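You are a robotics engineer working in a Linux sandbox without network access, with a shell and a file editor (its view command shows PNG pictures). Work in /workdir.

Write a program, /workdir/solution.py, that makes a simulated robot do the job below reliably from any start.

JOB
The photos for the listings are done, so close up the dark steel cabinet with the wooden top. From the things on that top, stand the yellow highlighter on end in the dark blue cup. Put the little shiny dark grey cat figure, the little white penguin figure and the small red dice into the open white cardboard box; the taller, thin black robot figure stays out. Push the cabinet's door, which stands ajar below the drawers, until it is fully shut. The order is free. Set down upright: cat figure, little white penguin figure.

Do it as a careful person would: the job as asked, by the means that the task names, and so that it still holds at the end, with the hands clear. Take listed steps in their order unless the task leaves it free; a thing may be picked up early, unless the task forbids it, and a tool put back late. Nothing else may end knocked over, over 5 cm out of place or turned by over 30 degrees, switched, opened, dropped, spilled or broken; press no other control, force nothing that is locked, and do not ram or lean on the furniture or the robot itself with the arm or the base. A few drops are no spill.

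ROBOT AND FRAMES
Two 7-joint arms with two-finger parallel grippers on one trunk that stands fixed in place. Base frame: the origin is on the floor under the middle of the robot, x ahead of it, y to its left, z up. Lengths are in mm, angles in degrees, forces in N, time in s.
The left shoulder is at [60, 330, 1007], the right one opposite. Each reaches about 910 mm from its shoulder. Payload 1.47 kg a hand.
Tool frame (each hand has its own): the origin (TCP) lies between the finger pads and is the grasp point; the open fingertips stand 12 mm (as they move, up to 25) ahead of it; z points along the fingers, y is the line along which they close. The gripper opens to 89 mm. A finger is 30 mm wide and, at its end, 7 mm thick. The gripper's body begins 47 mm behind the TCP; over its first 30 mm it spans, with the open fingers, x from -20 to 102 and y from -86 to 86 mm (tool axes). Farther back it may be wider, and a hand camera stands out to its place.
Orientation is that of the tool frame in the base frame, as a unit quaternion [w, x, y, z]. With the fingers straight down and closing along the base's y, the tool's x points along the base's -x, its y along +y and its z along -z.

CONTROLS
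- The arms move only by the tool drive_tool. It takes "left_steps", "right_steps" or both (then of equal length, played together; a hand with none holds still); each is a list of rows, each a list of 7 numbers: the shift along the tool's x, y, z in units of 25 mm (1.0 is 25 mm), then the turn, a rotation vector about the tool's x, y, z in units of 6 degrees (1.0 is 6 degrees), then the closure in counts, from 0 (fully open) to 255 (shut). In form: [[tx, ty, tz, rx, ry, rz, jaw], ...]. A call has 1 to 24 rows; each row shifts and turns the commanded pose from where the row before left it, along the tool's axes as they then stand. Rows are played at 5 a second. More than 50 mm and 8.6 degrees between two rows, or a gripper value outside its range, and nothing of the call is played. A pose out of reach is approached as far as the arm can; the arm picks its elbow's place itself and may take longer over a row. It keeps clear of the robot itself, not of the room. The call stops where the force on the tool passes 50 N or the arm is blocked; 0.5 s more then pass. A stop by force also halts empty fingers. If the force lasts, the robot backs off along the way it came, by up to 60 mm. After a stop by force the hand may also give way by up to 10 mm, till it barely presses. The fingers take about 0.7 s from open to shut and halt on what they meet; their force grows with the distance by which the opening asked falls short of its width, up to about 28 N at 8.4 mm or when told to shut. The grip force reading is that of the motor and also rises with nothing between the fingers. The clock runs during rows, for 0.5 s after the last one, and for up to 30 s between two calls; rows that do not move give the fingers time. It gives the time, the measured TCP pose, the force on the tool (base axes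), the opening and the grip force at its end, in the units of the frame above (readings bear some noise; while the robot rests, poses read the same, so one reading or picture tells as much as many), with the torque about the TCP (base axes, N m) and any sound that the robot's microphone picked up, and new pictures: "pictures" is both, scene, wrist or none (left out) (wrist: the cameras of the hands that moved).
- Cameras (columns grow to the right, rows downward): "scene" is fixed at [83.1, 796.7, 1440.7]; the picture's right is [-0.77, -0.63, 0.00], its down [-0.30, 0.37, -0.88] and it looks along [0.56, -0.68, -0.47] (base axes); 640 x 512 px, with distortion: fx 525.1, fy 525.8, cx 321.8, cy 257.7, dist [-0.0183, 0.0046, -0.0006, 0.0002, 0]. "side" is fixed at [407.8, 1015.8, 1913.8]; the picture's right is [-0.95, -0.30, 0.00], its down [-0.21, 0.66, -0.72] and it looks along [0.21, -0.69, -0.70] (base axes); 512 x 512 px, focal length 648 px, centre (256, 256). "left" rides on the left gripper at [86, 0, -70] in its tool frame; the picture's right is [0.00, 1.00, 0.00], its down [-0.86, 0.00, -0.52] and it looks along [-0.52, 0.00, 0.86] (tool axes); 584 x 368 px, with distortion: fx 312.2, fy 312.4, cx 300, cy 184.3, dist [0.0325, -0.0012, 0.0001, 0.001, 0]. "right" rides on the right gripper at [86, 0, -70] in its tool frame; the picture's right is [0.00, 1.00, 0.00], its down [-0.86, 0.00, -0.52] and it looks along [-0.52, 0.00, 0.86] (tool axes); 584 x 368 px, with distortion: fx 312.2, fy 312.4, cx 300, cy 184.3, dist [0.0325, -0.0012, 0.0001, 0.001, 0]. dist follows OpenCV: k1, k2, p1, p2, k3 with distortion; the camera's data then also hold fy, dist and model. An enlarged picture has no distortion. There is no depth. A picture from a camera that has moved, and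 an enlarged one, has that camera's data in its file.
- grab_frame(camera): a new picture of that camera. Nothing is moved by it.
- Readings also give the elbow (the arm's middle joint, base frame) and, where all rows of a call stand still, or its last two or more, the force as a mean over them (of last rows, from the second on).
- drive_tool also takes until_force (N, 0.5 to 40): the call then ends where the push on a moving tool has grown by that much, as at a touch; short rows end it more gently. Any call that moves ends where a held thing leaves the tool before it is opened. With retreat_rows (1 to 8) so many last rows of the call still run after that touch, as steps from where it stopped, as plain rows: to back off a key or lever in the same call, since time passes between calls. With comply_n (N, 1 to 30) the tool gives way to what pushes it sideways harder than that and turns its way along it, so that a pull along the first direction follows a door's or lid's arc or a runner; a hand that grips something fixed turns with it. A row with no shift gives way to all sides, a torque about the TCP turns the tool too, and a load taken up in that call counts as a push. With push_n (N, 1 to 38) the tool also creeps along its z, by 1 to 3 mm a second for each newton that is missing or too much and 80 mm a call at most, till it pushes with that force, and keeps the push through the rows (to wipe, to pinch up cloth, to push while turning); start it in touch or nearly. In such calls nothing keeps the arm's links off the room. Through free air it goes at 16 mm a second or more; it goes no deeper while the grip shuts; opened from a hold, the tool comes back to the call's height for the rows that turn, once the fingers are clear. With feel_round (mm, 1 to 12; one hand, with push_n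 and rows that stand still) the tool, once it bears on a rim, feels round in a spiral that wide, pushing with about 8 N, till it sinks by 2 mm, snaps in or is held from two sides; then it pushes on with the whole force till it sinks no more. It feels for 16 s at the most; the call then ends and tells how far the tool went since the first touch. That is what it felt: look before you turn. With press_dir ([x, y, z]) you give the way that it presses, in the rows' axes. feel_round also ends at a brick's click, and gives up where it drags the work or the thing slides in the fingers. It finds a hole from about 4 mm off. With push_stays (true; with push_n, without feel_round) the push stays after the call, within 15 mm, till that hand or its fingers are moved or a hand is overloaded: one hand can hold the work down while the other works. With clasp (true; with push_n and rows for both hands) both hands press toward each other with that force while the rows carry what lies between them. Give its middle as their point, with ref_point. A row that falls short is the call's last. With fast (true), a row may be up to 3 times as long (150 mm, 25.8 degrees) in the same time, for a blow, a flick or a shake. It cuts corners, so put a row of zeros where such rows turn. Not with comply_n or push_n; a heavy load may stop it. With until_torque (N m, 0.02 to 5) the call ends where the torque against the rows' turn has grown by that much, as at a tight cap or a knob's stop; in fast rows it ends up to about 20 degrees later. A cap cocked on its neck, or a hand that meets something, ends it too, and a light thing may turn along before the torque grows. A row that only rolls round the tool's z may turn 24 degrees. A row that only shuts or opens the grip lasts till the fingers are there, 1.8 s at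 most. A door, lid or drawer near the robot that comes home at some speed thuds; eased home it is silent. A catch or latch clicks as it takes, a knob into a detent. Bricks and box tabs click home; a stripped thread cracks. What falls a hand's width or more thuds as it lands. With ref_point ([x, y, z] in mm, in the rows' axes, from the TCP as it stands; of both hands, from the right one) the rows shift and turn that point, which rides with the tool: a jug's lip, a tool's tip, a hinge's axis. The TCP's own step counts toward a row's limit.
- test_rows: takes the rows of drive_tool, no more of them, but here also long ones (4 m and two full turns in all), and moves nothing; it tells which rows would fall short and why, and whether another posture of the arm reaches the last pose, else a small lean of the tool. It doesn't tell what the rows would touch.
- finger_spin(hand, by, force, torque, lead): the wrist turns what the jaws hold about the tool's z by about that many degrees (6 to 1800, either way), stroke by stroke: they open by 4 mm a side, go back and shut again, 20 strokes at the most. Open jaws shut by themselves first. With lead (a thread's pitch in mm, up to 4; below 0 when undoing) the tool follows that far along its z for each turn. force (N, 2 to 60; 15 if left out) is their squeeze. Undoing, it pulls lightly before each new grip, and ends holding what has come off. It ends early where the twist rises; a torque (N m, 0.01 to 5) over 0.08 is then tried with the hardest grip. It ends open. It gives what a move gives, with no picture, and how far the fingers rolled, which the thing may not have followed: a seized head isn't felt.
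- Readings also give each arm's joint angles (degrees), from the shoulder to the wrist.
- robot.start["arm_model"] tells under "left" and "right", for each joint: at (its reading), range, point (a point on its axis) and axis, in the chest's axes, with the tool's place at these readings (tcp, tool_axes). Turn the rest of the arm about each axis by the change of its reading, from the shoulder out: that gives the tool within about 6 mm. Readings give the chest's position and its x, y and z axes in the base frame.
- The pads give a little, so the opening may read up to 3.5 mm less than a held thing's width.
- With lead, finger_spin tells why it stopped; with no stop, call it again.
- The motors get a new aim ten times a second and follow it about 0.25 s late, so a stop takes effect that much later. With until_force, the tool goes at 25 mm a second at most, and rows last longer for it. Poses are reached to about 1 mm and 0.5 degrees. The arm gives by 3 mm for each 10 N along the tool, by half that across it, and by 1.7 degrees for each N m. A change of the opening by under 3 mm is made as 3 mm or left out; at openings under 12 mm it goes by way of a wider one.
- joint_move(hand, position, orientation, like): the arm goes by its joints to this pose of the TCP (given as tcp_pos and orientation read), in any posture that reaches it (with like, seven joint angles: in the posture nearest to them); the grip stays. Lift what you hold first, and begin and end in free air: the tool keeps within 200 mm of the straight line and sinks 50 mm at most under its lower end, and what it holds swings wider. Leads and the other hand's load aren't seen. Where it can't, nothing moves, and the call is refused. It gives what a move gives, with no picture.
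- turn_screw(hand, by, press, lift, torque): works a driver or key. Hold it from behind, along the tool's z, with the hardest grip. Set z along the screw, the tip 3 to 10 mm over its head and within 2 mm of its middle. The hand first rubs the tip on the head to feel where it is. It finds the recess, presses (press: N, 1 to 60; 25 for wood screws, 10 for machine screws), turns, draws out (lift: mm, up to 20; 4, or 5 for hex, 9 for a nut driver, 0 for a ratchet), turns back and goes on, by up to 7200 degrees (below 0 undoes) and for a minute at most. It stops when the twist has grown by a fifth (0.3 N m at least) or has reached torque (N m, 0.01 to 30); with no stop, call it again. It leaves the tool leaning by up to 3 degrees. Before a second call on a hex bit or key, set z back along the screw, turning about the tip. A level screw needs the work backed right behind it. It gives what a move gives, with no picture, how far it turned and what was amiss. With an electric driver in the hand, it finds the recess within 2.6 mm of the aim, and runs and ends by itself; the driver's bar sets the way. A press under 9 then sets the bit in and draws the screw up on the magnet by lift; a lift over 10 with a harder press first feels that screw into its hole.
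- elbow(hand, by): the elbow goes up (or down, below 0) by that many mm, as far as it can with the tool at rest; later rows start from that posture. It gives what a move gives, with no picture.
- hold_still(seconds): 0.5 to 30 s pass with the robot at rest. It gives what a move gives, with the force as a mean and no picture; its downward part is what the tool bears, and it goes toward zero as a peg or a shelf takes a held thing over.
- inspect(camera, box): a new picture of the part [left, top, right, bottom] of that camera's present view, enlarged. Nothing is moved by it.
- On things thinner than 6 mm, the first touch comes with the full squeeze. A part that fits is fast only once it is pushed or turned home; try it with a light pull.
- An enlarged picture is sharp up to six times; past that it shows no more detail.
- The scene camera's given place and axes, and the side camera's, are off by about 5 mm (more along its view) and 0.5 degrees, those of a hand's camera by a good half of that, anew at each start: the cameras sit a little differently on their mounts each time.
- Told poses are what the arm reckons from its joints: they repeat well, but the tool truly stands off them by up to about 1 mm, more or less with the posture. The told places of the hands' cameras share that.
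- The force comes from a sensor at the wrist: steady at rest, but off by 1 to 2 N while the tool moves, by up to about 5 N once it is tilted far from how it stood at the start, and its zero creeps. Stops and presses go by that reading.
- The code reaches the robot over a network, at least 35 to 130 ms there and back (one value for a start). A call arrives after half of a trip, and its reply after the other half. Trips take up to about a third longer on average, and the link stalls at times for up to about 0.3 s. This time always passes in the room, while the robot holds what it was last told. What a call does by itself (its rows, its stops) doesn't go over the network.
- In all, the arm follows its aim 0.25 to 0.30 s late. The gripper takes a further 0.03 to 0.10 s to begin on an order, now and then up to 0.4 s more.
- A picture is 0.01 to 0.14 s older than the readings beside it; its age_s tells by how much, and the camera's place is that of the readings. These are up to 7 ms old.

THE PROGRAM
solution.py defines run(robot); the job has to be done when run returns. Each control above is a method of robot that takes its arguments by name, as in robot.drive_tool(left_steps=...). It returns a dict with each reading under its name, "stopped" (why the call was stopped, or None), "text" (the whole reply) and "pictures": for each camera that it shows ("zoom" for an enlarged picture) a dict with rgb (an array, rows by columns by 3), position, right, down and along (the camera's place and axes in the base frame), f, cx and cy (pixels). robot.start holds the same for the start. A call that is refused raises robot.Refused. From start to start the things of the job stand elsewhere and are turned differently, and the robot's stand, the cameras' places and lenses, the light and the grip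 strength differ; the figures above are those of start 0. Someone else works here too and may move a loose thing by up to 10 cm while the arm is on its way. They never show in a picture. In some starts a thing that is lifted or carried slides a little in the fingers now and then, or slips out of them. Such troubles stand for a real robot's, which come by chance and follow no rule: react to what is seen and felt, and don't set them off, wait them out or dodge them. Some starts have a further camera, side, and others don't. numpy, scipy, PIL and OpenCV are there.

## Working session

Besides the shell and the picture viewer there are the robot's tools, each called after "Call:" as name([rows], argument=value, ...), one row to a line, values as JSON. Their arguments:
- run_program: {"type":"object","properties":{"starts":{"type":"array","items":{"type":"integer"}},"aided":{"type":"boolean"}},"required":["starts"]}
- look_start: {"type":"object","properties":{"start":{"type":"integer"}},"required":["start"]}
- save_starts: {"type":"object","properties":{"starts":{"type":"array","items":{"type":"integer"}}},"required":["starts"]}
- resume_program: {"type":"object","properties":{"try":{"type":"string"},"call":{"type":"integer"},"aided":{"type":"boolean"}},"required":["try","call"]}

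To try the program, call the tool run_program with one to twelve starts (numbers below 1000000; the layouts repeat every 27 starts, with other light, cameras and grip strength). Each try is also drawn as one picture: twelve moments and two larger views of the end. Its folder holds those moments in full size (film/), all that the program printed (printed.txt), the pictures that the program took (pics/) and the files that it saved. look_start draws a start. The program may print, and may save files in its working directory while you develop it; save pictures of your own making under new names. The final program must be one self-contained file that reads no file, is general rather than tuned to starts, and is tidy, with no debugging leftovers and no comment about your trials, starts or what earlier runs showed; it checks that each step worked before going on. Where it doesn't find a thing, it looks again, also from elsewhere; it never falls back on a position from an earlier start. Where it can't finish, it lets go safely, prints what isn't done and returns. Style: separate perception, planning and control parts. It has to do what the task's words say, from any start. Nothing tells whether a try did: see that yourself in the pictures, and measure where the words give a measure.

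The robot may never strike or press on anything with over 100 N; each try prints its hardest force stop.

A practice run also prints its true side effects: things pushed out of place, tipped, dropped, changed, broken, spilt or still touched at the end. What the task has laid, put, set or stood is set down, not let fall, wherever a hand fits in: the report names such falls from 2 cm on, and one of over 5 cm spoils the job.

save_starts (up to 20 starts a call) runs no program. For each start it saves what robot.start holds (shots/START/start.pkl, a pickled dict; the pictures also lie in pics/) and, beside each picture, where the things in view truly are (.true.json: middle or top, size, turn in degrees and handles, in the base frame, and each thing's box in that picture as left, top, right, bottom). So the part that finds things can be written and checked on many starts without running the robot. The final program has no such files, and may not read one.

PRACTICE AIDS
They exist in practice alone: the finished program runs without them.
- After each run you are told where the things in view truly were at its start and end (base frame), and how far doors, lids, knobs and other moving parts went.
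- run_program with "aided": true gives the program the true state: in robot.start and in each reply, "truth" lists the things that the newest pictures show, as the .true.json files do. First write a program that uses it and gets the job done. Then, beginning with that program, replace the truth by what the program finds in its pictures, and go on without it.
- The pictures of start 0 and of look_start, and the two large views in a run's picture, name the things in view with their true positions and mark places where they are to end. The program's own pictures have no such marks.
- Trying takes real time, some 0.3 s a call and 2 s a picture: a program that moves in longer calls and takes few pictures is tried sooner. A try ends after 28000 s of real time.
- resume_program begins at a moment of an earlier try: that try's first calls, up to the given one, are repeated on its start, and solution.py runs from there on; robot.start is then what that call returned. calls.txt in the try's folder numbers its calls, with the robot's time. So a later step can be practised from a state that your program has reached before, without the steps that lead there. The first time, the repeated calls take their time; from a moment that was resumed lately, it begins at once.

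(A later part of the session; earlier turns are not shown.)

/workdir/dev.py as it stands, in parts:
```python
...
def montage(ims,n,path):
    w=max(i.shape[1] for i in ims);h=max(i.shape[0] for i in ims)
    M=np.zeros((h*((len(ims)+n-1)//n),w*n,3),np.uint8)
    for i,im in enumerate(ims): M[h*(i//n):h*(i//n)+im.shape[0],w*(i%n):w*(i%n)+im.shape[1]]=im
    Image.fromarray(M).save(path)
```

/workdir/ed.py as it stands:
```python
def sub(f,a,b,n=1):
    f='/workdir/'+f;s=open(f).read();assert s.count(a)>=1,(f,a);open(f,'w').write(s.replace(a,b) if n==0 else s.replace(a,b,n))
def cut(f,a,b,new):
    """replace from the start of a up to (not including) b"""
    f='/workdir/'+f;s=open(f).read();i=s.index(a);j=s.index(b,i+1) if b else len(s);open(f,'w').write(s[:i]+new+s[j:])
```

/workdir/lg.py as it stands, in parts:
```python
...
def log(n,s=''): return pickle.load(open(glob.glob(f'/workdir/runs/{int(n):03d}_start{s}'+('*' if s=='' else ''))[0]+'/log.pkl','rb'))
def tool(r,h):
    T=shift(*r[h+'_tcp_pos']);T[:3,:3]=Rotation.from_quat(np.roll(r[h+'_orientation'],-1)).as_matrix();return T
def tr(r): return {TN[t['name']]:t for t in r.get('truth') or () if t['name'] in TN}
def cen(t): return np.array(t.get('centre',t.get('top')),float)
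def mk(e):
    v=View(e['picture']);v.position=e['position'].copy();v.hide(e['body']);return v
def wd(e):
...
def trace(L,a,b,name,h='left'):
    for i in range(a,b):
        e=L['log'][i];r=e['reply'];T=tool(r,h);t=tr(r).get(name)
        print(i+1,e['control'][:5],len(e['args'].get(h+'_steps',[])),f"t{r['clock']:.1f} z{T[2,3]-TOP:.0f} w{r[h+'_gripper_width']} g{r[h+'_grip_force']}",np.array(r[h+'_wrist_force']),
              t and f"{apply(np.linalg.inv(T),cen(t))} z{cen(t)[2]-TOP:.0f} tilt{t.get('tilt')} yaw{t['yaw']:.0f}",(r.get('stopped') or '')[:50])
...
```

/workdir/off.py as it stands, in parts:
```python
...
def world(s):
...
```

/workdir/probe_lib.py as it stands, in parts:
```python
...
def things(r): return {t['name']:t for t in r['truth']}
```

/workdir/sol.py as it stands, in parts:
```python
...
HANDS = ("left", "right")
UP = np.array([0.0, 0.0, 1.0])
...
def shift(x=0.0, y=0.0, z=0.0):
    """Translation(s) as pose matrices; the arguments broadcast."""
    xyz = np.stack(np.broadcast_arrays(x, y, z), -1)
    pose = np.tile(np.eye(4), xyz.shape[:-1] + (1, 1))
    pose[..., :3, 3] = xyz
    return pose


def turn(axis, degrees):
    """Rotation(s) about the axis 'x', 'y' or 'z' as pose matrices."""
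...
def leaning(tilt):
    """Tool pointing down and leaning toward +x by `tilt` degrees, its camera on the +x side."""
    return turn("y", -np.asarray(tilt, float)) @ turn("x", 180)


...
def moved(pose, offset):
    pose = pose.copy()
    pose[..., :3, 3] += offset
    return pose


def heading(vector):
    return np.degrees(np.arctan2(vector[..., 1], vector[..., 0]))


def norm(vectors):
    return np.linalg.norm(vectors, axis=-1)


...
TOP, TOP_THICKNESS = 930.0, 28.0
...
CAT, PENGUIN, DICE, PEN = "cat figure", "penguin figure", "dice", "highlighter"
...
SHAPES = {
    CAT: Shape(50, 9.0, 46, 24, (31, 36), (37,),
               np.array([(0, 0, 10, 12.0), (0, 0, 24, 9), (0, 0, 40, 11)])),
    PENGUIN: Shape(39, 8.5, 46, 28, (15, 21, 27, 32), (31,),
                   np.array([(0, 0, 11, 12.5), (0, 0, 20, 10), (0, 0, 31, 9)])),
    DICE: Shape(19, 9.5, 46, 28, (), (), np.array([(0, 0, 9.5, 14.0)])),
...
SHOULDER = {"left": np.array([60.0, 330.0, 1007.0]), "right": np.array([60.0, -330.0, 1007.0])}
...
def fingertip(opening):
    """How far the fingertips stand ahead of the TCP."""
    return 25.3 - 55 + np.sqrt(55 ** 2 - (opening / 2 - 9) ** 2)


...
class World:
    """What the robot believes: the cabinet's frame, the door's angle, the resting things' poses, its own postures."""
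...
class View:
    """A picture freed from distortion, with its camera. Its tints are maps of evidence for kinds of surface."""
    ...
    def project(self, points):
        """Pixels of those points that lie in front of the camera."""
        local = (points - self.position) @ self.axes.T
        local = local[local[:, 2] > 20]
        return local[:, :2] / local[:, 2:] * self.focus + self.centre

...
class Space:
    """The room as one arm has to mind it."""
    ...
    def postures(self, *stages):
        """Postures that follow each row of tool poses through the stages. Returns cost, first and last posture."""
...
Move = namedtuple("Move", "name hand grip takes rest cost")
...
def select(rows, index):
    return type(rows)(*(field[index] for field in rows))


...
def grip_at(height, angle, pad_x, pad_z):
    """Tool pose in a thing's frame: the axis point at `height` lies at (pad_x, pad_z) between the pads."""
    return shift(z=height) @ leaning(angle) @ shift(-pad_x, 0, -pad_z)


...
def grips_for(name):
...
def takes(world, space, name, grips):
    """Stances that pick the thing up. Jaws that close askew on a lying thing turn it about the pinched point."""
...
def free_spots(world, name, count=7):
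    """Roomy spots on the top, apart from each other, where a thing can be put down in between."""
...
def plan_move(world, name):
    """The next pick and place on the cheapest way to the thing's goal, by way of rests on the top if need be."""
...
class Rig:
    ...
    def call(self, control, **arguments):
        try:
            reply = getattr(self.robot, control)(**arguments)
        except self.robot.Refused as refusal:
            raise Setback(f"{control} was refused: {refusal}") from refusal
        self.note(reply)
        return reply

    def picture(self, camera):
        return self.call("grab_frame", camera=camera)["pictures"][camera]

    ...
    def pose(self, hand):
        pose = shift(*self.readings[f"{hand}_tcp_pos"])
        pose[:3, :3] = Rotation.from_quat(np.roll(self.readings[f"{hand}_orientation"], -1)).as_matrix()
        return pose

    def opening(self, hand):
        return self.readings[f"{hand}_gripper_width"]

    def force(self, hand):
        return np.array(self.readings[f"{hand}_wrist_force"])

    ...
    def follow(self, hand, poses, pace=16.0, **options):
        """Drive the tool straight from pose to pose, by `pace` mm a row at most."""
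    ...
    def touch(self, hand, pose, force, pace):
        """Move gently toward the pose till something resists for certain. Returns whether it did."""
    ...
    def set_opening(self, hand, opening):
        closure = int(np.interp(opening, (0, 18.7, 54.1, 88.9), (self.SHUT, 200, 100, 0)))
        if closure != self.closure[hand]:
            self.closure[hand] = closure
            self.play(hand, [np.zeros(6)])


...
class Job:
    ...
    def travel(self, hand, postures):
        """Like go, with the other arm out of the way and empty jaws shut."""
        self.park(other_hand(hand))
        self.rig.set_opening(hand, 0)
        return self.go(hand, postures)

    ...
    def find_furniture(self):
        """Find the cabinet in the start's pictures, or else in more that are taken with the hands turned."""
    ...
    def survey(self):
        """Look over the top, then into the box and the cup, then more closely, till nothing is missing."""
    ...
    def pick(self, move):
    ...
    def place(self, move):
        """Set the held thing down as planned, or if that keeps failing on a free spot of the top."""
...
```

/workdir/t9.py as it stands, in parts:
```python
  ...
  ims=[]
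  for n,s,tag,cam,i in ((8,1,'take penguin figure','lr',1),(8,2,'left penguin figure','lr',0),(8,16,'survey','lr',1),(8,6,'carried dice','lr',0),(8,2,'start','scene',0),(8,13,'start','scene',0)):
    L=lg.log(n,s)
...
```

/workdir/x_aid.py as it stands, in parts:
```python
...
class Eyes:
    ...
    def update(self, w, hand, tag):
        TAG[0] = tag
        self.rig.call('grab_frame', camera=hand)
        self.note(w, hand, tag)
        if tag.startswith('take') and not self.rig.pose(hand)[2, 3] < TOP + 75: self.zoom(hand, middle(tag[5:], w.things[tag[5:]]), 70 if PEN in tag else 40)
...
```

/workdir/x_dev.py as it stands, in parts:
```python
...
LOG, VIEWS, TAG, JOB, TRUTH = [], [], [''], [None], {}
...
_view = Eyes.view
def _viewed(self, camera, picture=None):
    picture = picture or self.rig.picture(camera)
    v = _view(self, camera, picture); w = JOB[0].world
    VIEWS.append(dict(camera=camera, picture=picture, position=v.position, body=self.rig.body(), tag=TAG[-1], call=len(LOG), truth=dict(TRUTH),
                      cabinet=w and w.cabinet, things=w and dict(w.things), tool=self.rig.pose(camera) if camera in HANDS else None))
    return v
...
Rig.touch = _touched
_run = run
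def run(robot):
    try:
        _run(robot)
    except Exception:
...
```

View /workdir/v/a.png

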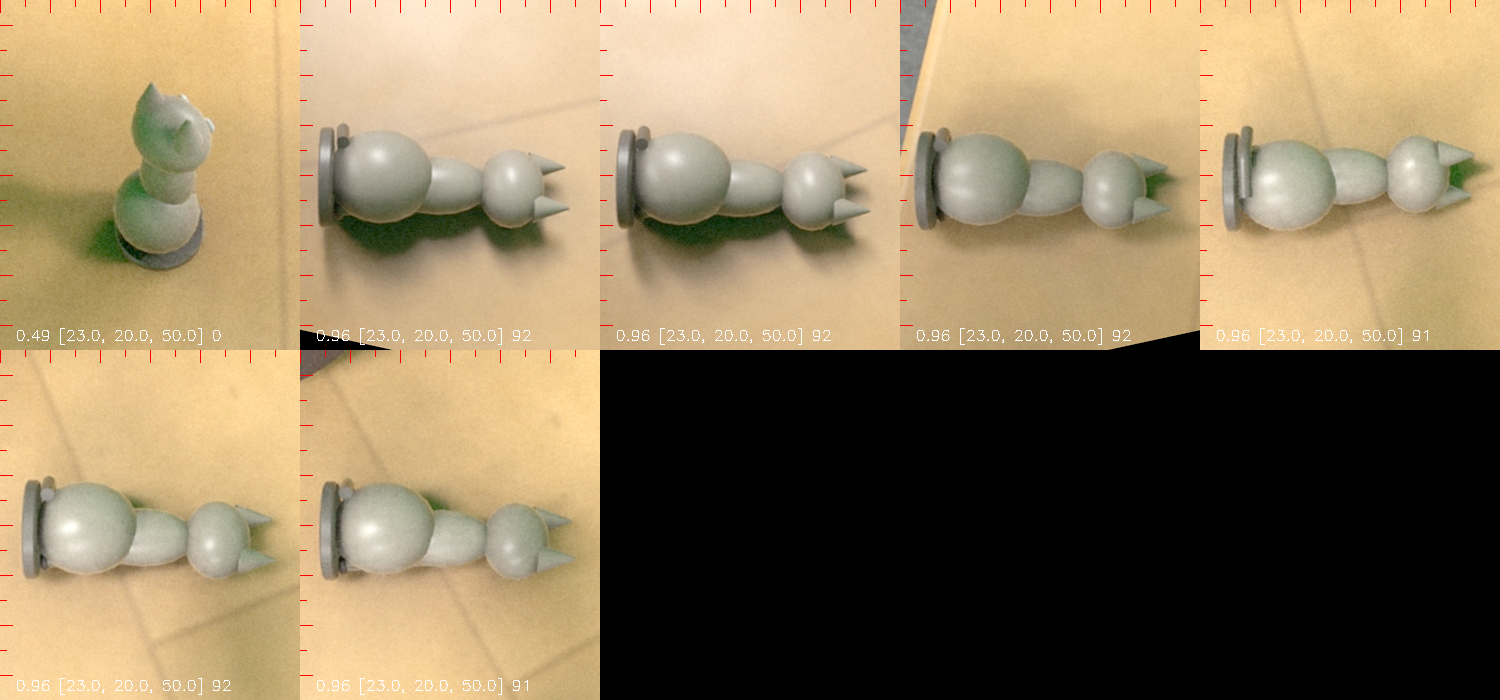

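```bash
cd /workdir && cat > build.py <<'E'
import sys,glob
mode=sys.argv[1] if len(sys.argv)>1 else ''
s=''.join(open(f).read() for f in sorted(glob.glob('/workdir/src/*.py')))
open('/workdir/sol.py','w').write(s)
if mode=='lib': sys.exit()
for m in sys.argv[1:]:
    if m.startswith('res:'):   # res:run:start:call  -> belief of the first view after that call (or the last before)
        import lg
        _,n,st,c=m.split(':');L=lg.log(n,st);e=([e for e in L['views'] if e['call']>int(c)] or L['views'][-1:])[0]
        s+=f"\nSTATE.update(cabinet={e['cabinet'].tolist()}, things={ {k:v.tolist() for k,v in e['things'].items()} })\n"
    elif '=' in m: s+='\n'+m+'\n'
    else: s+=open(f'/workdir/x_{m}.py').read()
open('/workdir/solution.py','w').write(s)
E
python3 - <<'E'
from ed import *
sub('x_dev.py','''def _viewed(self, camera, picture=None):
''','''def _viewed(self, camera, picture=None):
    if len(VIEWS) > MOST_VIEWS: raise RuntimeError('too many pictures')
''')
sub('x_dev.py','''_run = run
def run(robot):
    try:
''','''STATE, MOST_VIEWS = {}, 125
def _restore(self):
    JOB[0] = self
    self.world = World(np.array(STATE['cabinet']), self.rig.postures); self.world.door_angle = 25.0
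    self.world.things = {k: np.array(v) for k, v in STATE['things'].items()}
    for h in HANDS: self.rig.closure[h] = int(np.interp(self.rig.opening(h), (0, 18.7, 54.1, 88.9), (255, 200, 100, 0)))
_run = run
def run(robot):
    if STATE:
        real = robot
        class R:
            Refused = real.Refused
            start = {**real.start, 'pictures': {'scene': None, 'left': None, 'right': None}}
            def __getattr__(self, k): return getattr(real, k)
        robot = R(); Job.find_furniture = _restore
    try:
''')
E
cat > x_probe.py <<'E'

def _work(self):
    self.find_furniture(); rig, w, h = self.rig, self.world, 'left'
    SHAPES[PENGUIN] = SHAPES[PENGUIN]._replace(standing_holds=(14,))
    m = plan_move(w, PENGUIN)
    try:
        self.pick(m); rig.call('hold_still', seconds=3); print('held', rig.opening(h), TRUTH[PENGUIN])
        self.place(m)
    except Setback as e: print(e)
    x, y, _ = free_spots(w, CAT)[0]
    for tilt in (0, 25, 48, -35):
        T = shift(x, y, TOP + 45) @ turn('z', heading(np.array([x, y, 0]) - SHOULDER[h])) @ leaning(tilt)
        c, q, _ = Space(w, h).postures(T[None])
        if not np.isfinite(c[0]): print(tilt, 'no'); continue
        self.travel(h, q); rig.set_opening(h, 16)
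        rig.touch(h, moved(T, -35 * UP), force=5, pace=1.0); P = rig.pose(h); a = np.arccos(-P[2, 2])
        print(tilt, f"{np.degrees(a):.1f} z{P[2, 3] - TOP:.1f} f{rig.force(h)} w{rig.opening(h)} model {fingertip(rig.opening(h)) * np.cos(a) + 15 * np.sin(a):.1f}")
        rig.follow(h, [T])
Job.work = _work
E
python3 build.py dev probe res:9:19:102
```

```text
(no output)
```

Call:
resume_program(try="009_start19", call=102, aided=true)

```text
start 19: the program ran to its end; ended at 133 s after 0 calls; force stops 0; side effects: none; picture: runs/012_start19/film.png
truly, at the start (base frame, mm): highlighter middle [656.0, -45.0, 937.0], turned -57.0 degrees; pen cup top [746.0, 78.0, 934.0], turned 143.0 degrees; little cat figure middle [637.0, -190.0, 955.0], turned 102.0 degrees; open white box top [928.0, 239.0, 933.0], turned 159.0 degrees; little penguin figure middle [718.0, -100.0, 950.0], turned 67.0 degrees; dice middle [647.0, 260.0, 939.0], turned -170.0 degrees; second cabinet door middle [434.0, -221.0, 382.0], turned to 25.0 degrees (shut 0.0, open 110.0); turntable button middle [560.0, -465.0, 988.0], slid to -0.0 (shut 0.0, open 2.0)
truly, at the end (base frame, mm): highlighter middle [745.0, 88.0, 981.0], turned -46.0 degrees; pen cup top [746.0, 78.0, 934.0], turned 143.0 degrees; little cat figure middle [637.0, -190.0, 955.0], turned 102.0 degrees; open white box top [928.0, 239.0, 933.0], turned 159.0 degrees; little penguin figure middle [718.0, -100.0, 950.0], turned 67.0 degrees; dice middle [913.0, 266.0, 942.0], turned -80.0 degrees; second cabinet door middle [434.0, -221.0, 382.0], turned to 25.0 degrees (shut 0.0, open 110.0); open box middle [928.0, 239.0, 960.0], turned 159.0 degrees; brush cup middle [746.0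, 78.0, 985.0], turned 143.0 degrees; little robot figure middle [850.0, 400.0, 968.0], turned 180.0 degrees; light tent plug middle [1018.0, 50.0, 1060.0], turned -90.0 degrees; light tent cord middle [931.0, -50.0, 946.0]; third cabinet shallow drawer middle [713.0, 393.0, 813.0], slid to 0.0 (shut 0.0, open 320.0); third cabinet tool drawer middle [711.0, 393.0, 729.0], slid to 0.0 (shut 0.0, open 320.0)
truly, parts that move: second cabinet door turns from 0 (shut) to 110 (open) degrees: 25 at the start, 25 to 25 on the way, 25 at the end; turntable button slides from 0 (shut) to 2 (open) mm: -0 at the start, -0 to -0 on the way, -0 at the end; turntable plate turns from 0 (shut) to 360 (open) degrees: -0 at the start, -0 to -0 on the way, -0 at the end; third cabinet shallow drawer slides from 0 (shut) to 320 (open) mm: 0 at the start, 0 to 0 on the way, 0 at the end; second cabinet shallow drawer slides from 0 (shut) to 320 (open) mm: 0 at the start, 0 to 0 on the way, 0 at the end; second cabinet tool drawer slides from 0 (shut) to 320 (open) mm: 0 at the start, 0 to 0 on the way, 0 at the end; second cabinet lowest drawer slides from 0 (shut) to 320 (open) mm: 0 at the start, 0 to 0 on the way, 0 at the end; third cabinet tool drawer slides from 0 (shut) to 320 (open) mm: 0 at the start, 0 to 0 on the way, 0 at the end
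Traceback (most recent call last):
  File "solution.py", line 1860, in run
    _run(robot)
    ~~~~^^^^^^^
  File "solution.py", line 1779, in run
    job.work()
    ~~~~~~~~^^
  File "solution.py", line 1870, in _work
    self.pick(m); rig.call('hold_still', seconds=3); print('held', rig.opening(h), TRUTH[PENGUIN])
    ~~~~~~~~~^^^
  File "solution.py", line 1825, in outer
    try: r = inner(self, *a, **k)
             ~~~~~^^^^^^^^^^^^^^^
  File "solution.py", line 1630, in pick
    rig, hand, name = self.rig, move.hand, move.name
                                ^^^^^^^^^
AttributeError: 'NoneType' object has no attribute 'hand'
```

```bash
cd /workdir && python3 - <<'E'
from ed import *
sub('x_probe.py','''    m = plan_move(w, PENGUIN)
''','''    g = grips_for(PENGUIN); t = takes(w, Space(w, h, without=(PENGUIN,)), PENGUIN, g); k = t.grip[0]
    m = Move(PENGUIN, h, g.tool[k], select(t, t.grip == k), w.things[PENGUIN], 0)
''')
E
python3 build.py dev probe res:9:19:102
```

```text
(no output)
```

Call:
resume_program(try="009_start19", call=102, aided=true)

```text
start 19: the program ran to its end; ended at 219 s after 50 calls; force stops 0; side effects: none; picture: runs/013_start19/film.png
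truly, at the start (base frame, mm): highlighter middle [656.0, -45.0, 937.0], turned -57.0 degrees; pen cup top [746.0, 78.0, 934.0], turned 143.0 degrees; little cat figure middle [637.0, -190.0, 955.0], turned 102.0 degrees; open white box top [928.0, 239.0, 933.0], turned 159.0 degrees; little penguin figure middle [718.0, -100.0, 950.0], turned 67.0 degrees; dice middle [647.0, 260.0, 939.0], turned -170.0 degrees; second cabinet door middle [434.0, -221.0, 382.0], turned to 25.0 degrees (shut 0.0, open 110.0); turntable button middle [560.0, -465.0, 988.0], slid to -0.0 (shut 0.0, open 2.0)
truly, at the end (base frame, mm): pen cup top [746.0, 78.0, 934.0], turned 143.0 degrees; little cat figure middle [637.0, -190.0, 955.0], turned 102.0 degrees; open white box top [928.0, 239.0, 933.0], turned 159.0 degrees; little penguin figure middle [718.0, -100.0, 950.0], turned 59.0 degrees; dice middle [913.0, 266.0, 942.0], turned -80.0 degrees; second cabinet door middle [434.0, -221.0, 382.0], turned to 25.0 degrees (shut 0.0, open 110.0); brush cup middle [746.0, 78.0, 985.0], turned 143.0 degrees; third cabinet shallow drawer middle [713.0, 393.0, 813.0], slid to 0.0 (shut 0.0, open 320.0); open box middle [928.0, 239.0, 960.0], turned 159.0 degrees; little robot figure middle [850.0, 400.0, 968.0], turned 180.0 degrees; third cabinet tool drawer middle [711.0, 393.0, 729.0], slid to 0.0 (shut 0.0, open 320.0); light tent cord middle [931.0, -50.0, 946.0]; third cabinet lowest drawer middle [711.0, 393.0, 644.0], slid to 0.0 (shut 0.0, open 320.0); light tent plug middle [1018.0, 50.0, 1060.0], turned -90.0 degrees
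truly, parts that move: second cabinet door turns from 0 (shut) to 110 (open) degrees: 25 at the start, 25 to 25 on the way, 25 at the end; turntable button slides from 0 (shut) to 2 (open) mm: -0 at the start, -0 to -0 on the way, -0 at the end; third cabinet shallow drawer slides from 0 (shut) to 320 (open) mm: 0 at the start, 0 to 0 on the way, 0 at the end; third cabinet tool drawer slides from 0 (shut) to 320 (open) mm: 0 at the start, 0 to 0 on the way, 0 at the end; second cabinet shallow drawer slides from 0 (shut) to 320 (open) mm: 0 at the start, 0 to 0 on the way, 0 at the end; second cabinet tool drawer slides from 0 (shut) to 320 (open) mm: 0 at the start, 0 to 0 on the way, 0 at the end; second cabinet lowest drawer slides from 0 (shut) to 320 (open) mm: 0 at the start, 0 to 0 on the way, 0 at the end; third cabinet lowest drawer slides from 0 (shut) to 320 (open) mm: 0 at the start, 0 to 0 on the way, 0 at the end
held 23.6 {'name': 'little penguin figure', 'centre': [708.0, -89.0, 1023.0], 'size': [25.0, 17.0, 39.0], 'yaw': 69.0, 'tilt': 1, 'foot_top_z': [1003.0, 1042.0]}
0 0.0 z25.3 f[0.  0.2 0.7] w16.8 model 25.3
25 25.0 z29.3 f[0.1 0.3 0.5] w16.8 model 29.3
48 48.0 z28.2 f[0.5 0.  0.2] w16.8 model 28.1
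-35 no
Not done: the penguin figure is not in the box as asked; the cat figure is not in the box as asked; the door is not shut
```

```bash
cd /workdir && cat >> lg.py <<'E'
def ortho(v,c,zaxis,xaxis,S=7,W=44,H=50):
    a,b=np.meshgrid((np.arange(W*S)-W*S/2)/S,(H*S/2-np.arange(H*S))/S)
    P=c+a[...,None]*xaxis+b[...,None]*zaxis
    px=v.project(P.reshape(-1,3)).reshape(H*S,W*S,2).astype(np.float32)
    im=cv2.remap(v.rgb,px,None,cv2.INTER_CUBIC);im=(255*(np.clip(im,0,255)/np.percentile(im,99.5)).clip(0,1)**0.7).astype(np.uint8)
    for k in range(-30,31,5):
        cv2.line(im,(0,int(H*S/2-k*S)),(12 if k%10==0 else 6,int(H*S/2-k*S)),(255,0,0));cv2.line(im,(int(W*S/2+k*S),0),(int(W*S/2+k*S),12 if k%10==0 else 6),(255,0,0))
    return im
E
cat > t17.py <<'E'
from lg import *
ims=[]
L=log(9,19)
for call in (158,162,111,113):
    e=[e for e in L['views'] if e['call']==call][0];t=e['truth'][PENGUIN];v=mk(e)
    d=cen(t)-v.position;d/=norm(d);y=np.radians(t['yaw']-90)
    z=UP if t['tilt']<30 else np.array([np.cos(y),np.sin(y),0]);z=z-d*(z@d);k=norm(z);z/=k
    im=ortho(v,cen(t),z,np.cross(d,z));cv2.putText(im,f"{k:.2f} {t['tilt']} {t['yaw']} {heading(e['tool'][:3,1]):.0f}",(15,340),0,.5,(255,255,255));ims.append(im)
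for s in (1,2,6,16):
  L=log(8,s)
  for e in L['log']:
    r=e['reply'];t=tr(r).get(PENGUIN)
    for c,p in r.get('pictures',{}).items():
        if c=='zoom' and e['tag']=='take penguin figure' and t:
            d=cen(t)-p['position'];d/=norm(d);z=UP-d*d[2];k=norm(z);z/=k
            im=ortho(View(p),cen(t),z,np.cross(d,z));cv2.putText(im,f"{k:.2f} {t['yaw']} {heading(tool(r,'left')[:3,1]):.0f}",(15,340),0,.5,(255,255,255));ims.append(im)
L=log(8,16)
for e in L['log']:
    r=e['reply'];t=tr(r).get(PENGUIN)
dev.montage(ims[:10],5,'v/a.png')
E
python3 t17.py
```

```text
(no output)
```

View /workdir/v/a.png

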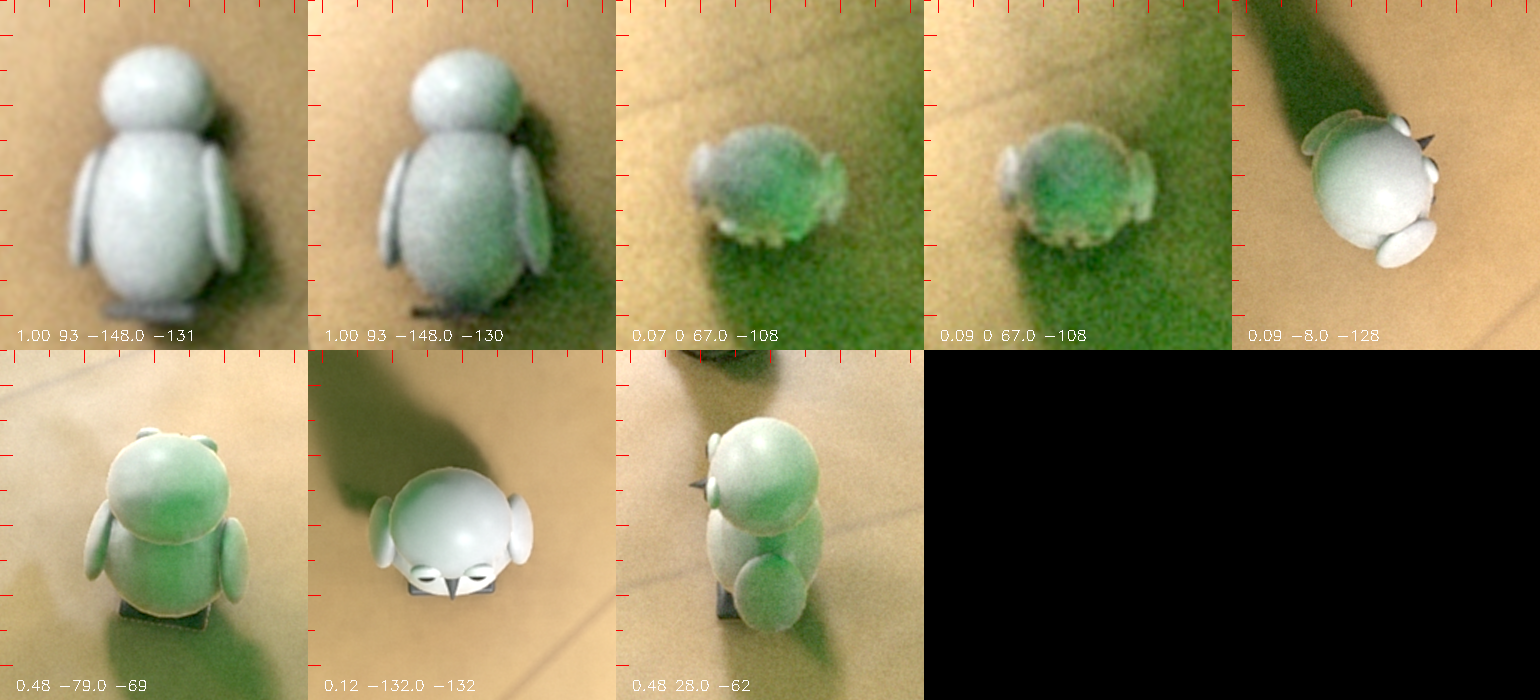

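```bash
cd /workdir && cat > t17.py <<'E'
from lg import *
L=log(13,19);trace(L,10,24,PENGUIN)
L=log(8,16)
for i,e in enumerate(L['log']):
    if 'held thing' in (e['reply'].get('stopped') or ''): trace(L,i-3,i+1,CAT);print()
L=log(8,2)
for i,e in enumerate(L['log']):
    if 'held thing' in (e['reply'].get('stopped') or ''): trace(L,i-3,i+1,CAT);print()
E
python3 t17.py | cut -c1-150
```

```text
11 grab_ 0 t145.1 z54 w46.0 g0.1 [ 0.1  0.1 -0.1] [-17.1   0.8  30.6] z20 tilt0 yaw67 
12 drive 3 t146.5 z41 w46.0 g0.0 [ 0.  -0.1  0.2] [-10.7  -0.2  18.6] z20 tilt0 yaw67 
13 grab_ 0 t146.5 z41 w46.0 g0.0 [ 0.  -0.1  0.2] [-10.7  -0.2  18.6] z20 tilt0 yaw67 
14 drive 3 t147.8 z33 w46.0 g0.1 [-0.1 -0.1 -0.1] [-7.1 -0.5 10.8] z20 tilt0 yaw67 
15 drive 1 t149.0 z33 w23.6 g23.1 [0.1 0.  0.1] [-6.7 -0.  11.1] z20 tilt1 yaw69 
16 drive 10 t151.8 z106 w23.6 g23.2 [-0.2 -0.1 -0.3] [-6.3  0.4 11.7] z93 tilt1 yaw69 
17 hold_ 0 t155.3 z106 w23.6 g23.2 [-0.1 -0.1 -0.2] [-6.2  0.2 11.5] z93 tilt1 yaw69 
18 joint 0 t156.5 z106 w23.6 g22.8 [-0.3  0.  -0.1] [-6.7  0.2 11.9] z93 tilt0 yaw59 
19 drive 13 t159.7 z55 w23.6 g23.3 [ 0.  -0.1  0. ] [-6.6 -0.5 12.4] z41 tilt0 yaw59 
20 drive 21 t164.5 z33 w23.6 g22.7 [-0.1  0.1  2.6] [-6.6 -0.2 11.4] z20 tilt1 yaw59 
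21 drive 1 t165.7 z31 w46.0 g0.1 [-0.1  0.1  0. ] [-4.8 -0.2  9.9] z20 tilt0 yaw59 
22 drive 10 t168.3 z106 w46.0 g0.0 [-0.1  0.  -0.2] [-44.    0.1  75.9] z20 tilt0 yaw59 
23 drive 1 t169.5 z106 w0.0 g16.5 [-0.1  0.1 -0.2] [-44.3   0.2  76.2] z20 tilt0 yaw59 
24 joint 0 t171.2 z122 w0.0 g17.7 [0.  0.1 0. ] [ 80.   78.5 144.5] z20 tilt0 yaw59 
109 grab_ 0 t129.8 z54 w46.1 g0.0 [-0.1 -0.1  0.2] [-0.4  0.2 28.9] z25 tilt0 yaw-2 
110 drive 4 t131.2 z32 w46.1 g0.0 [-0.2 -0.3  0.1] [0.4 0.6 7.5] z25 tilt0 yaw-2 
111 drive 1 t132.4 z33 w18.5 g27.8 [-0.3 -0.3  0. ] [0.9 1.2 7.7] z25 tilt2 yaw-2 
112 drive 9 t134.4 z102 w0.0 g22.0 [-0.1 -0.4 -0.4] [46.7 -5.5 90.4] z12 tilt89 yaw-148 stopped in row 8 (left hand): the held thing left 

179 drive 9 t210.1 z102 w13.9 g28.0 [ 1.4  0.2 -1.4] [ -2.1 -10.1  32.7] z84 tilt90 yaw125 
180 grab_ 0 t210.1 z102 w13.9 g28.0 [ 1.4  0.2 -1.4] [ -2.1 -10.1  32.7] z84 tilt90 yaw125 
181 joint 0 t211.7 z94 w13.9 g27.8 [ 0.8 -0.1 -1.1] [-2.  -9.7 34.4] z75 tilt100 yaw118 
182 joint 0 t212.5 z94 w0.0 g23.1 [0.9 1.  0.1] [-11.7  36.9 105.9] z11 tilt91 yaw119 stopped (left hand): the held thing left the tool;

109 grab_ 0 t135.8 z55 w46.0 g0.0 [ 0.3 -0.5  0.3] [-6.3  0.9 29.3] z25 tilt0 yaw74 
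110 drive 4 t137.4 z33 w46.0 g0.2 [ 0.1 -0.5  0.2] [-2.2 -0.6  7.4] z25 tilt0 yaw74 
111 drive 1 t138.6 z33 w18.2 g22.3 [-0.2 -0.5  0.5] [-2.7  0.6  7.5] z25 tilt1 yaw74 
112 drive 9 t141.2 z107 w0.0 g18.0 [ 0.1 -0.5  0.2] [-57.5 -63.   80. ] z15 tilt85 yaw61 stopped in row 9 (left hand): the held thing left 
```

```bash
cd /workdir && cat > x_probe.py <<'E'

def _work(self):
    self.find_furniture(); self.survey(); rig, w, h = self.rig, self.world, 'left'
    trials = {CAT: [(38.5, 0, 15), (38.5, -8, 17), (38.5, -10, 20), (13, 0, 17), (13, 0, 19.5), (38.5, 12, 22)],
              PENGUIN: [(13, 0, 17), (32, 0, 19.5), (32, -7, 19.5), (32, -10, 19.5), (32, 10, 21.5), (32, 13, 22.5)]}
    for name in (CAT, PENGUIN):
        out = []; alive = True
        c = np.array(TRUTH[name]['centre']); yaw = heading(c - SHOULDER[h])
        T = shift(c[0], c[1], TOP + 110) @ turn('z', yaw) @ leaning(0)
        cost, q, _ = Space(w, h).postures(T[None])
        if not np.isfinite(cost[0]): print(name, 'unreachable'); continue
        self.travel(h, q); rig.set_opening(h, 36); rig.picture(h)
        for height, px, pz in trials[name]:
            for k in range(3):
                t = TRUTH[name]; c = np.array(t['centre'])
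                G = shift(c[0], c[1], TOP) @ turn('z', yaw - 25) @ grip_at(height, 0, px, pz)
                rig.follow(h, [moved(G, 8 * UP), G], pace=14); rel = (heading(G[:3, 1]) - t['yaw'] + 90) % 180 - 90
                rig.set_opening(h, 0); w0 = rig.opening(h)
                rig.call('hold_still', seconds=2.5); w1 = rig.opening(h)
                up = shift(c[0], c[1], TOP + 60) @ turn('z', yaw + 25) @ grip_at(height, 0, px, pz)
                w2 = w3 = 0
                if w1 > 4:
                    rig.follow(h, [moved(G, 60 * UP), up], pace=11); w2 = rig.opening(h)
                if w2 > 4:
                    rig.follow(h, [moved(up, -59.5 * UP)], pace=10); w3 = rig.opening(h)
                out.append(f"({height},{px},{pz}) r{rel:.0f} {w0},{w1},{w2} t{TRUTH[name]['tilt']}")
                rig.set_opening(h, 36); rig.follow(h, [moved(rig.pose(h), 45 * UP)], pace=20)
                if w3 < 4 or TRUTH[name]['tilt'] > 20: alive = False; break
            if not alive: break
        say(name, ' | '.join(out), 'ALIVE' if alive else f"DROP {np.array(TRUTH[name]['centre']) - c}")
        w.things.pop(name)
Job.work = _work
E
python3 build.py dev probe
```

```text
(no output)
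```

Call:
run_program(starts=[3,16,2], aided=true)

```text
start 3: the program ran to its end; ended at 644 s after 279 calls; force stops 0; side effects: none; picture: runs/014_start3/film.png
truly, at the start (base frame, mm): highlighter middle [477.0, 639.0, 937.0], turned 37.0 degrees; little cat figure middle [619.0, 612.0, 955.0], turned 48.0 degrees; open white box top [389.0, 760.0, 933.0], turned 53.0 degrees; little penguin figure middle [558.0, 550.0, 950.0], turned -87.0 degrees; dice middle [348.0, 584.0, 939.0], turned 32.0 degrees; second cabinet door middle [392.0, 292.0, 382.0], turned to 25.0 degrees (shut 0.0, open 110.0); light tent button middle [483.0, 292.0, 1130.0], slid to -0.0 (shut 0.0, open 2.0); turntable button middle [654.0, 209.0, 988.0], slid to -0.0 (shut 0.0, open 2.0)
truly, at the end (base frame, mm): highlighter middle [477.0, 639.0, 937.0], turned 37.0 degrees; little cat figure middle [619.0, 602.0, 955.0], turned -149.0 degrees; open white box top [389.0, 760.0, 933.0], turned 53.0 degrees; little penguin figure middle [559.0, 545.0, 950.0], turned 70.0 degrees; dice middle [348.0, 584.0, 939.0], turned 32.0 degrees; second cabinet door middle [392.0, 292.0, 382.0], turned to 25.0 degrees (shut 0.0, open 110.0); second cabinet shallow drawer middle [606.0, 473.0, 812.0], slid to 0.0 (shut 0.0, open 320.0); light tent cord middle [639.0, 760.0, 946.0]; open box middle [389.0, 760.0, 960.0], turned 53.0 degrees; second cabinet tool drawer middle [605.0, 472.0, 729.0], slid to 0.0 (shut 0.0, open 320.0); light tent plug middle [614.0, 897.0, 1060.0], turned -45.0 degrees; second cabinet lowest drawer middle [605.0, 472.0, 644.0], slid to 0.0 (shut 0.0, open 320.0); brush cup middle [294.0, 870.0, 985.0], turned 126.0 degrees
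truly, parts that move: second cabinet door turns from 0 (shut) to 110 (open) degrees: 25 at the start, 25 to 25 on the way, 25 at the end; light tent button slides from 0 (shut) to 2 (open) mm: -0 at the start, -0 to -0 on the way, -0 at the end; turntable button slides from 0 (shut) to 2 (open) mm: -0 at the start, -0 to -0 on the way, -0 at the end; third cabinet shallow drawer slides from 0 (shut) to 320 (open) mm: 0 at the start, 0 to 0 on the way, 0 at the end; second cabinet shallow drawer slides from 0 (shut) to 320 (open) mm: 0 at the start, 0 to 0 on the way, 0 at the end; turntable plate turns from 0 (shut) to 360 (open) degrees: -0 at the start, -0 to -0 on the way, -0 at the end; second cabinet tool drawer slides from 0 (shut) to 320 (open) mm: 0 at the start, 0 to 0 on the way, 0 at the end; second cabinet lowest drawer slides from 0 (shut) to 320 (open) mm: 0 at the start, 0 to 0 on the way, 0 at the end
Not done: the highlighter is not in the cup as asked; the dice is not in the box as asked; the penguin figure is not in the box as asked; the cat figure is not in the box as asked; the door is not shut

start 16: the program ran to its end; ended at 381 s after 182 calls; force stops 0; side effects: mini penguin tipped; mini figure tipped; pen cup was pushed out of place; pen cup was dropped, not set down; picture: runs/014_start16/film.png
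truly, at the start (base frame, mm): highlighter middle [305.0, 577.0, 937.0], turned -156.0 degrees; little cat figure middle [378.0, 545.0, 955.0], turned -2.0 degrees; open white box top [428.0, 835.0, 933.0], turned -43.0 degrees; little penguin figure middle [419.0, 577.0, 950.0], turned 28.0 degrees; dice middle [362.0, 769.0, 939.0], turned -159.0 degrees; second cabinet door middle [393.0, 222.0, 382.0], turned to 25.0 degrees (shut 0.0, open 110.0); light tent button middle [483.0, 221.0, 1130.0], slid to -0.0 (shut 0.0, open 2.0); brush cup middle [208.0, 666.0, 985.0], turned 18.0 degrees; turntable button middle [654.0, 138.0, 988.0], slid to -0.0 (shut 0.0, open 2.0)
truly, at the end (base frame, mm): highlighter middle [305.0, 577.0, 937.0], turned -156.0 degrees; little cat figure middle [351.0, 503.0, 939.0], turned -13.0 degrees; open white box top [428.0, 835.0, 933.0], turned -43.0 degrees; little penguin figure middle [380.0, 570.0, 938.0], turned 89.0 degrees; dice middle [362.0, 769.0, 939.0], turned -159.0 degrees; second cabinet door middle [393.0, 222.0, 382.0], turned to 25.0 degrees (shut 0.0, open 110.0); light tent cord middle [623.0, 693.0, 946.0]; open box middle [428.0, 835.0, 960.0], turned -43.0 degrees; light tent plug middle [614.0, 826.0, 1060.0], turned -45.0 degrees; second cabinet shallow drawer middle [606.0, 402.0, 812.0], slid to 0.0 (shut 0.0, open 320.0); light tent button middle [483.0, 221.0, 1130.0], slid to -0.0 (shut 0.0, open 2.0); second cabinet tool drawer middle [605.0, 401.0, 729.0], slid to 0.0 (shut 0.0, open 320.0); little robot figure middle [247.0, 955.0, 968.0], turned -135.0 degrees; third cabinet shallow drawer middle [155.0, 853.0, 813.0], slid to 0.0 (shut 0.0, open 320.0)
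truly, parts that move: second cabinet door turns from 0 (shut) to 110 (open) degrees: 25 at the start, 25 to 25 on the way, 25 at the end; light tent button slides from 0 (shut) to 2 (open) mm: -0 at the start, -0 to -0 on the way, -0 at the end; turntable button slides from 0 (shut) to 2 (open) mm: -0 at the start, -0 to -0 on the way, -0 at the end; third cabinet shallow drawer slides from 0 (shut) to 320 (open) mm: 0 at the start, 0 to 0 on the way, 0 at the end; second cabinet shallow drawer slides from 0 (shut) to 320 (open) mm: 0 at the start, 0 to 0 on the way, 0 at the end; turntable plate turns from 0 (shut) to 360 (open) degrees: -0 at the start, -0 to -0 on the way, -0 at the end; second cabinet tool drawer slides from 0 (shut) to 320 (open) mm: 0 at the start, 0 to 0 on the way, 0 at the end; third cabinet tool drawer slides from 0 (shut) to 320 (open) mm: 0 at the start, 0 to 0 on the way, 0 at the end
Not done: the highlighter is not in the cup as asked; the dice is not in the box as asked; the penguin figure is not in the box as asked; the cat figure is not in the box as asked; the door is not shut

start 2: the program ran to its end; ended at 96 s after 49 calls; force stops 0; side effects: mini figure tipped; picture: runs/014_start2/film.png
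truly, at the start (base frame, mm): highlighter middle [345.0, 637.0, 937.0], turned 169.0 degrees; pen cup top [159.0, 675.0, 934.0], turned -171.0 degrees; little cat figure middle [546.0, 473.0, 955.0], turned 74.0 degrees; open white box top [399.0, 817.0, 933.0], turned 99.0 degrees; little penguin figure middle [440.0, 646.0, 950.0], turned -79.0 degrees; dice middle [278.0, 590.0, 939.0], turned -70.0 degrees; second cabinet door middle [357.0, 186.0, 382.0], turned to 25.0 degrees (shut 0.0, open 110.0); light tent button middle [447.0, 186.0, 1130.0], slid to -0.0 (shut 0.0, open 2.0); brush cup middle [159.0, 675.0, 985.0], turned -171.0 degrees; little robot figure middle [211.0, 920.0, 968.0], turned -135.0 degrees; turntable button middle [619.0, 103.0, 988.0], slid to -0.0 (shut 0.0, open 2.0); open box middle [399.0, 817.0, 960.0], turned 99.0 degrees; turntable plate middle [686.0, 170.0, 1020.0], turned to -0.0 degrees (shut 0.0, open 360.0); light tent plug middle [578.0, 791.0, 1060.0], turned -45.0 degrees; third cabinet shallow drawer middle [119.0, 817.0, 813.0], slid to 0.0 (shut 0.0, open 320.0); photo turntable middle [686.0, 170.0, 975.0], turned -45.0 degrees
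truly, at the end (base frame, mm): highlighter middle [345.0, 637.0, 937.0], turned 169.0 degrees; pen cup top [159.0, 675.0, 934.0], turned -171.0 degrees; little cat figure middle [552.0, 431.0, 937.0], turned -154.0 degrees; open white box top [399.0, 817.0, 933.0], turned 99.0 degrees; little penguin figure middle [440.0, 646.0, 950.0], turned -79.0 degrees; dice middle [278.0, 590.0, 939.0], turned -70.0 degrees; second cabinet door middle [357.0, 186.0, 382.0], turned to 25.0 degrees (shut 0.0, open 110.0); light tent cord middle [601.0, 649.0, 946.0]; light tent plug middle [578.0, 791.0, 1060.0], turned -45.0 degrees; open box middle [399.0, 817.0, 960.0], turned 99.0 degrees; brush cup middle [159.0, 675.0, 985.0], turned -171.0 degrees; little robot figure middle [211.0, 920.0, 968.0], turned -135.0 degrees; second cabinet shallow drawer middle [570.0, 367.0, 812.0], slid to 0.0 (shut 0.0, open 320.0); third cabinet shallow drawer middle [119.0, 817.0, 813.0], slid to 0.0 (shut 0.0, open 320.0); second cabinet tool drawer middle [569.0, 366.0, 729.0], slid to 0.0 (shut 0.0, open 320.0)
truly, parts that move: second cabinet door turns from 0 (shut) to 110 (open) degrees: 25 at the start, 25 to 25 on the way, 25 at the end; light tent button slides from 0 (shut) to 2 (open) mm: -0 at the start, -0 to -0 on the way, -0 at the end; turntable button slides from 0 (shut) to 2 (open) mm: -0 at the start, -0 to -0 on the way, -0 at the end; turntable plate turns from 0 (shut) to 360 (open) degrees: -0 at the start, -0 to -0 on the way, -0 at the end; third cabinet shallow drawer slides from 0 (shut) to 320 (open) mm: 0 at the start, 0 to 0 on the way, 0 at the end; second cabinet shallow drawer slides from 0 (shut) to 320 (open) mm: 0 at the start, 0 to 0 on the way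, 0 at the end; second cabinet tool drawer slides from 0 (shut) to 320 (open) mm: 0 at the start, 0 to 0 on the way, 0 at the end; second cabinet lowest drawer slides from 0 (shut) to 320 (open) mm: 0 at the start, 0 to 0 on the way, 0 at the end
Stopped, since the left arm left its path: it took another posture
Not done: the highlighter is not in the cup as asked; the dice is not in the box as asked; the penguin figure is not in the box as asked; the cat figure is not in the box as asked; the door is not shut
```

```bash
cd /workdir; for s in 3 16 2; do echo == $s; grep -v "^[0-9]* #" runs/014_start$s/notes.txt; done
```

```text
== 3
334 cat figure (38.5,0,15) r44 15.2,15.2,15.2 t1 | (38.5,0,15) r-7 16.7,16.7,16.7 t3 | (38.5,0,15) r-57 13.1,13.1,13.1 t3 | (38.5,-8,17) r56 13.7,13.7,13.7 t0 | (38.5,-8,17) r26 15.2,15.2,15.2 t4 | (38.5,-8,17) r-23 15.6,15.6,15.6 t1 | (38.5,-10,20) r-74 13.1,13.1,13.1 t2 | (38.5,-10,20) r58 13.1,13.1,13.1 t3 | (38.5,-10,20) r24 15.2,15.2,15.2 t1 | (13,0,17) r-25 17.3,17.3,17.3 t1 | (13,0,17) r-73 18.4,18.4,18.4 t0 | (13,0,17) r59 18.4,18.4,18.4 t1 | (13,0,19.5) r9 18.4,18.4,18.4 t0 | (13,0,19.5) r-37 18.1,18.1,18.1 t2 | (13,0,19.5) r-84 18.4,18.4,18.4 t2 | (38.5,12,22) r47 15.2,15.2,15.2 t2 | (38.5,12,22) r-3 15.6,15.6,15.6 t3 | (38.5,12,22) r-64 13.1,13.1,13.1 t1 ALIVE
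644 penguin figure (13,0,17) r-4 24.3,24.3,24.3 t0 | (13,0,17) r-54 16.7,16.7,16.7 t1 | (13,0,17) r54 16.7,16.7,16.7 t3 | (32,0,19.5) r31 15.6,15.6,15.6 t0 | (32,0,19.5) r-21 15.2,15.2,15.2 t0 | (32,0,19.5) r-72 14.4,14.4,14.4 t1 | (32,-7,19.5) r58 15.2,15.2,15.2 t0 | (32,-7,19.5) r11 16.3,16.3,16.3 t1 | (32,-7,19.5) r-35 15.6,15.6,15.6 t0 | (32,-10,19.5) r-84 14.8,14.8,14.8 t1 | (32,-10,19.5) r48 15.6,15.6,15.6 t1 | (32,-10,19.5) r-0 16.7,16.7,16.7 t2 | (32,10,21.5) r-50 15.6,15.6,15.6 t0 | (32,10,21.5) r79 14.8,14.8,14.8 t0 | (32,10,21.5) r25 15.2,15.2,15.2 t1 | (32,13,22.5) r-24 15.2,15.2,15.2 t0 | (32,13,22.5) r-75 14.4,14.4,14.4 t0 | (32,13,22.5) r57 15.2,15.2,14.4 t2 ALIVE
== 16
35 HEARD thud, thud
89 STOP 57 stopped in row 9 (left hand): the held thing left the tool; the comman
92 cat figure (38.5,0,15) r-79 13.7,13.7,13.7 t2 | (38.5,0,15) r53 14.9,14.9,0.0 t91 DROP [-26. -42. -16.]
378 STOP 180 stopped in row 6 (left hand): the held thing left the tool; the comman
381 penguin figure (13,0,17) r72 16.8,16.8,16.8 t0 | (13,0,17) r24 24.0,24.0,24.0 t1 | (13,0,17) r-24 24.0,24.0,24.0 t0 | (32,0,19.5) r-75 14.4,14.4,14.4 t1 | (32,0,19.5) r56 15.6,15.1,15.1 t0 | (32,0,19.5) r7 16.3,16.3,16.3 t1 | (32,-7,19.5) r-42 16.1,16.1,16.1 t0 | (32,-7,19.5) r88 15.1,15.1,15.1 t1 | (32,-7,19.5) r38 16.1,16.1,16.1 t1 | (32,-10,19.5) r-13 16.1,16.1,16.1 t1 | (32,-10,19.5) r-70 13.9,13.9,13.9 t1 | (32,-10,19.5) r61 14.9,14.9,14.4 t0 | (32,10,21.5) r23 15.1,15.1,15.1 t1 | (32,10,21.5) r-26 15.1,15.1,15.1 t0 | (32,10,21.5) r-75 14.4,14.4,14.4 t2 | (32,13,22.5) r60 14.4,14.4,14.4 t1 | (32,13,22.5) r20 15.6,15.6,15.6 t89 DROP [-38.  -7. -12.]
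== 2
90 STOP 45 stopped in row 4 (left hand): the held thing left the tool; the comman
93 cat figure (38.5,0,15) r7 16.0,16.0,16.0 t6 | (38.5,0,15) r-39 15.2,15.2,15.2 t0 | (38.5,0,15) r-89 13.7,13.7,13.7 t2 | (38.5,-8,17) r42 15.2,15.2,15.2 t100 DROP [  7. -42. -18.]
```

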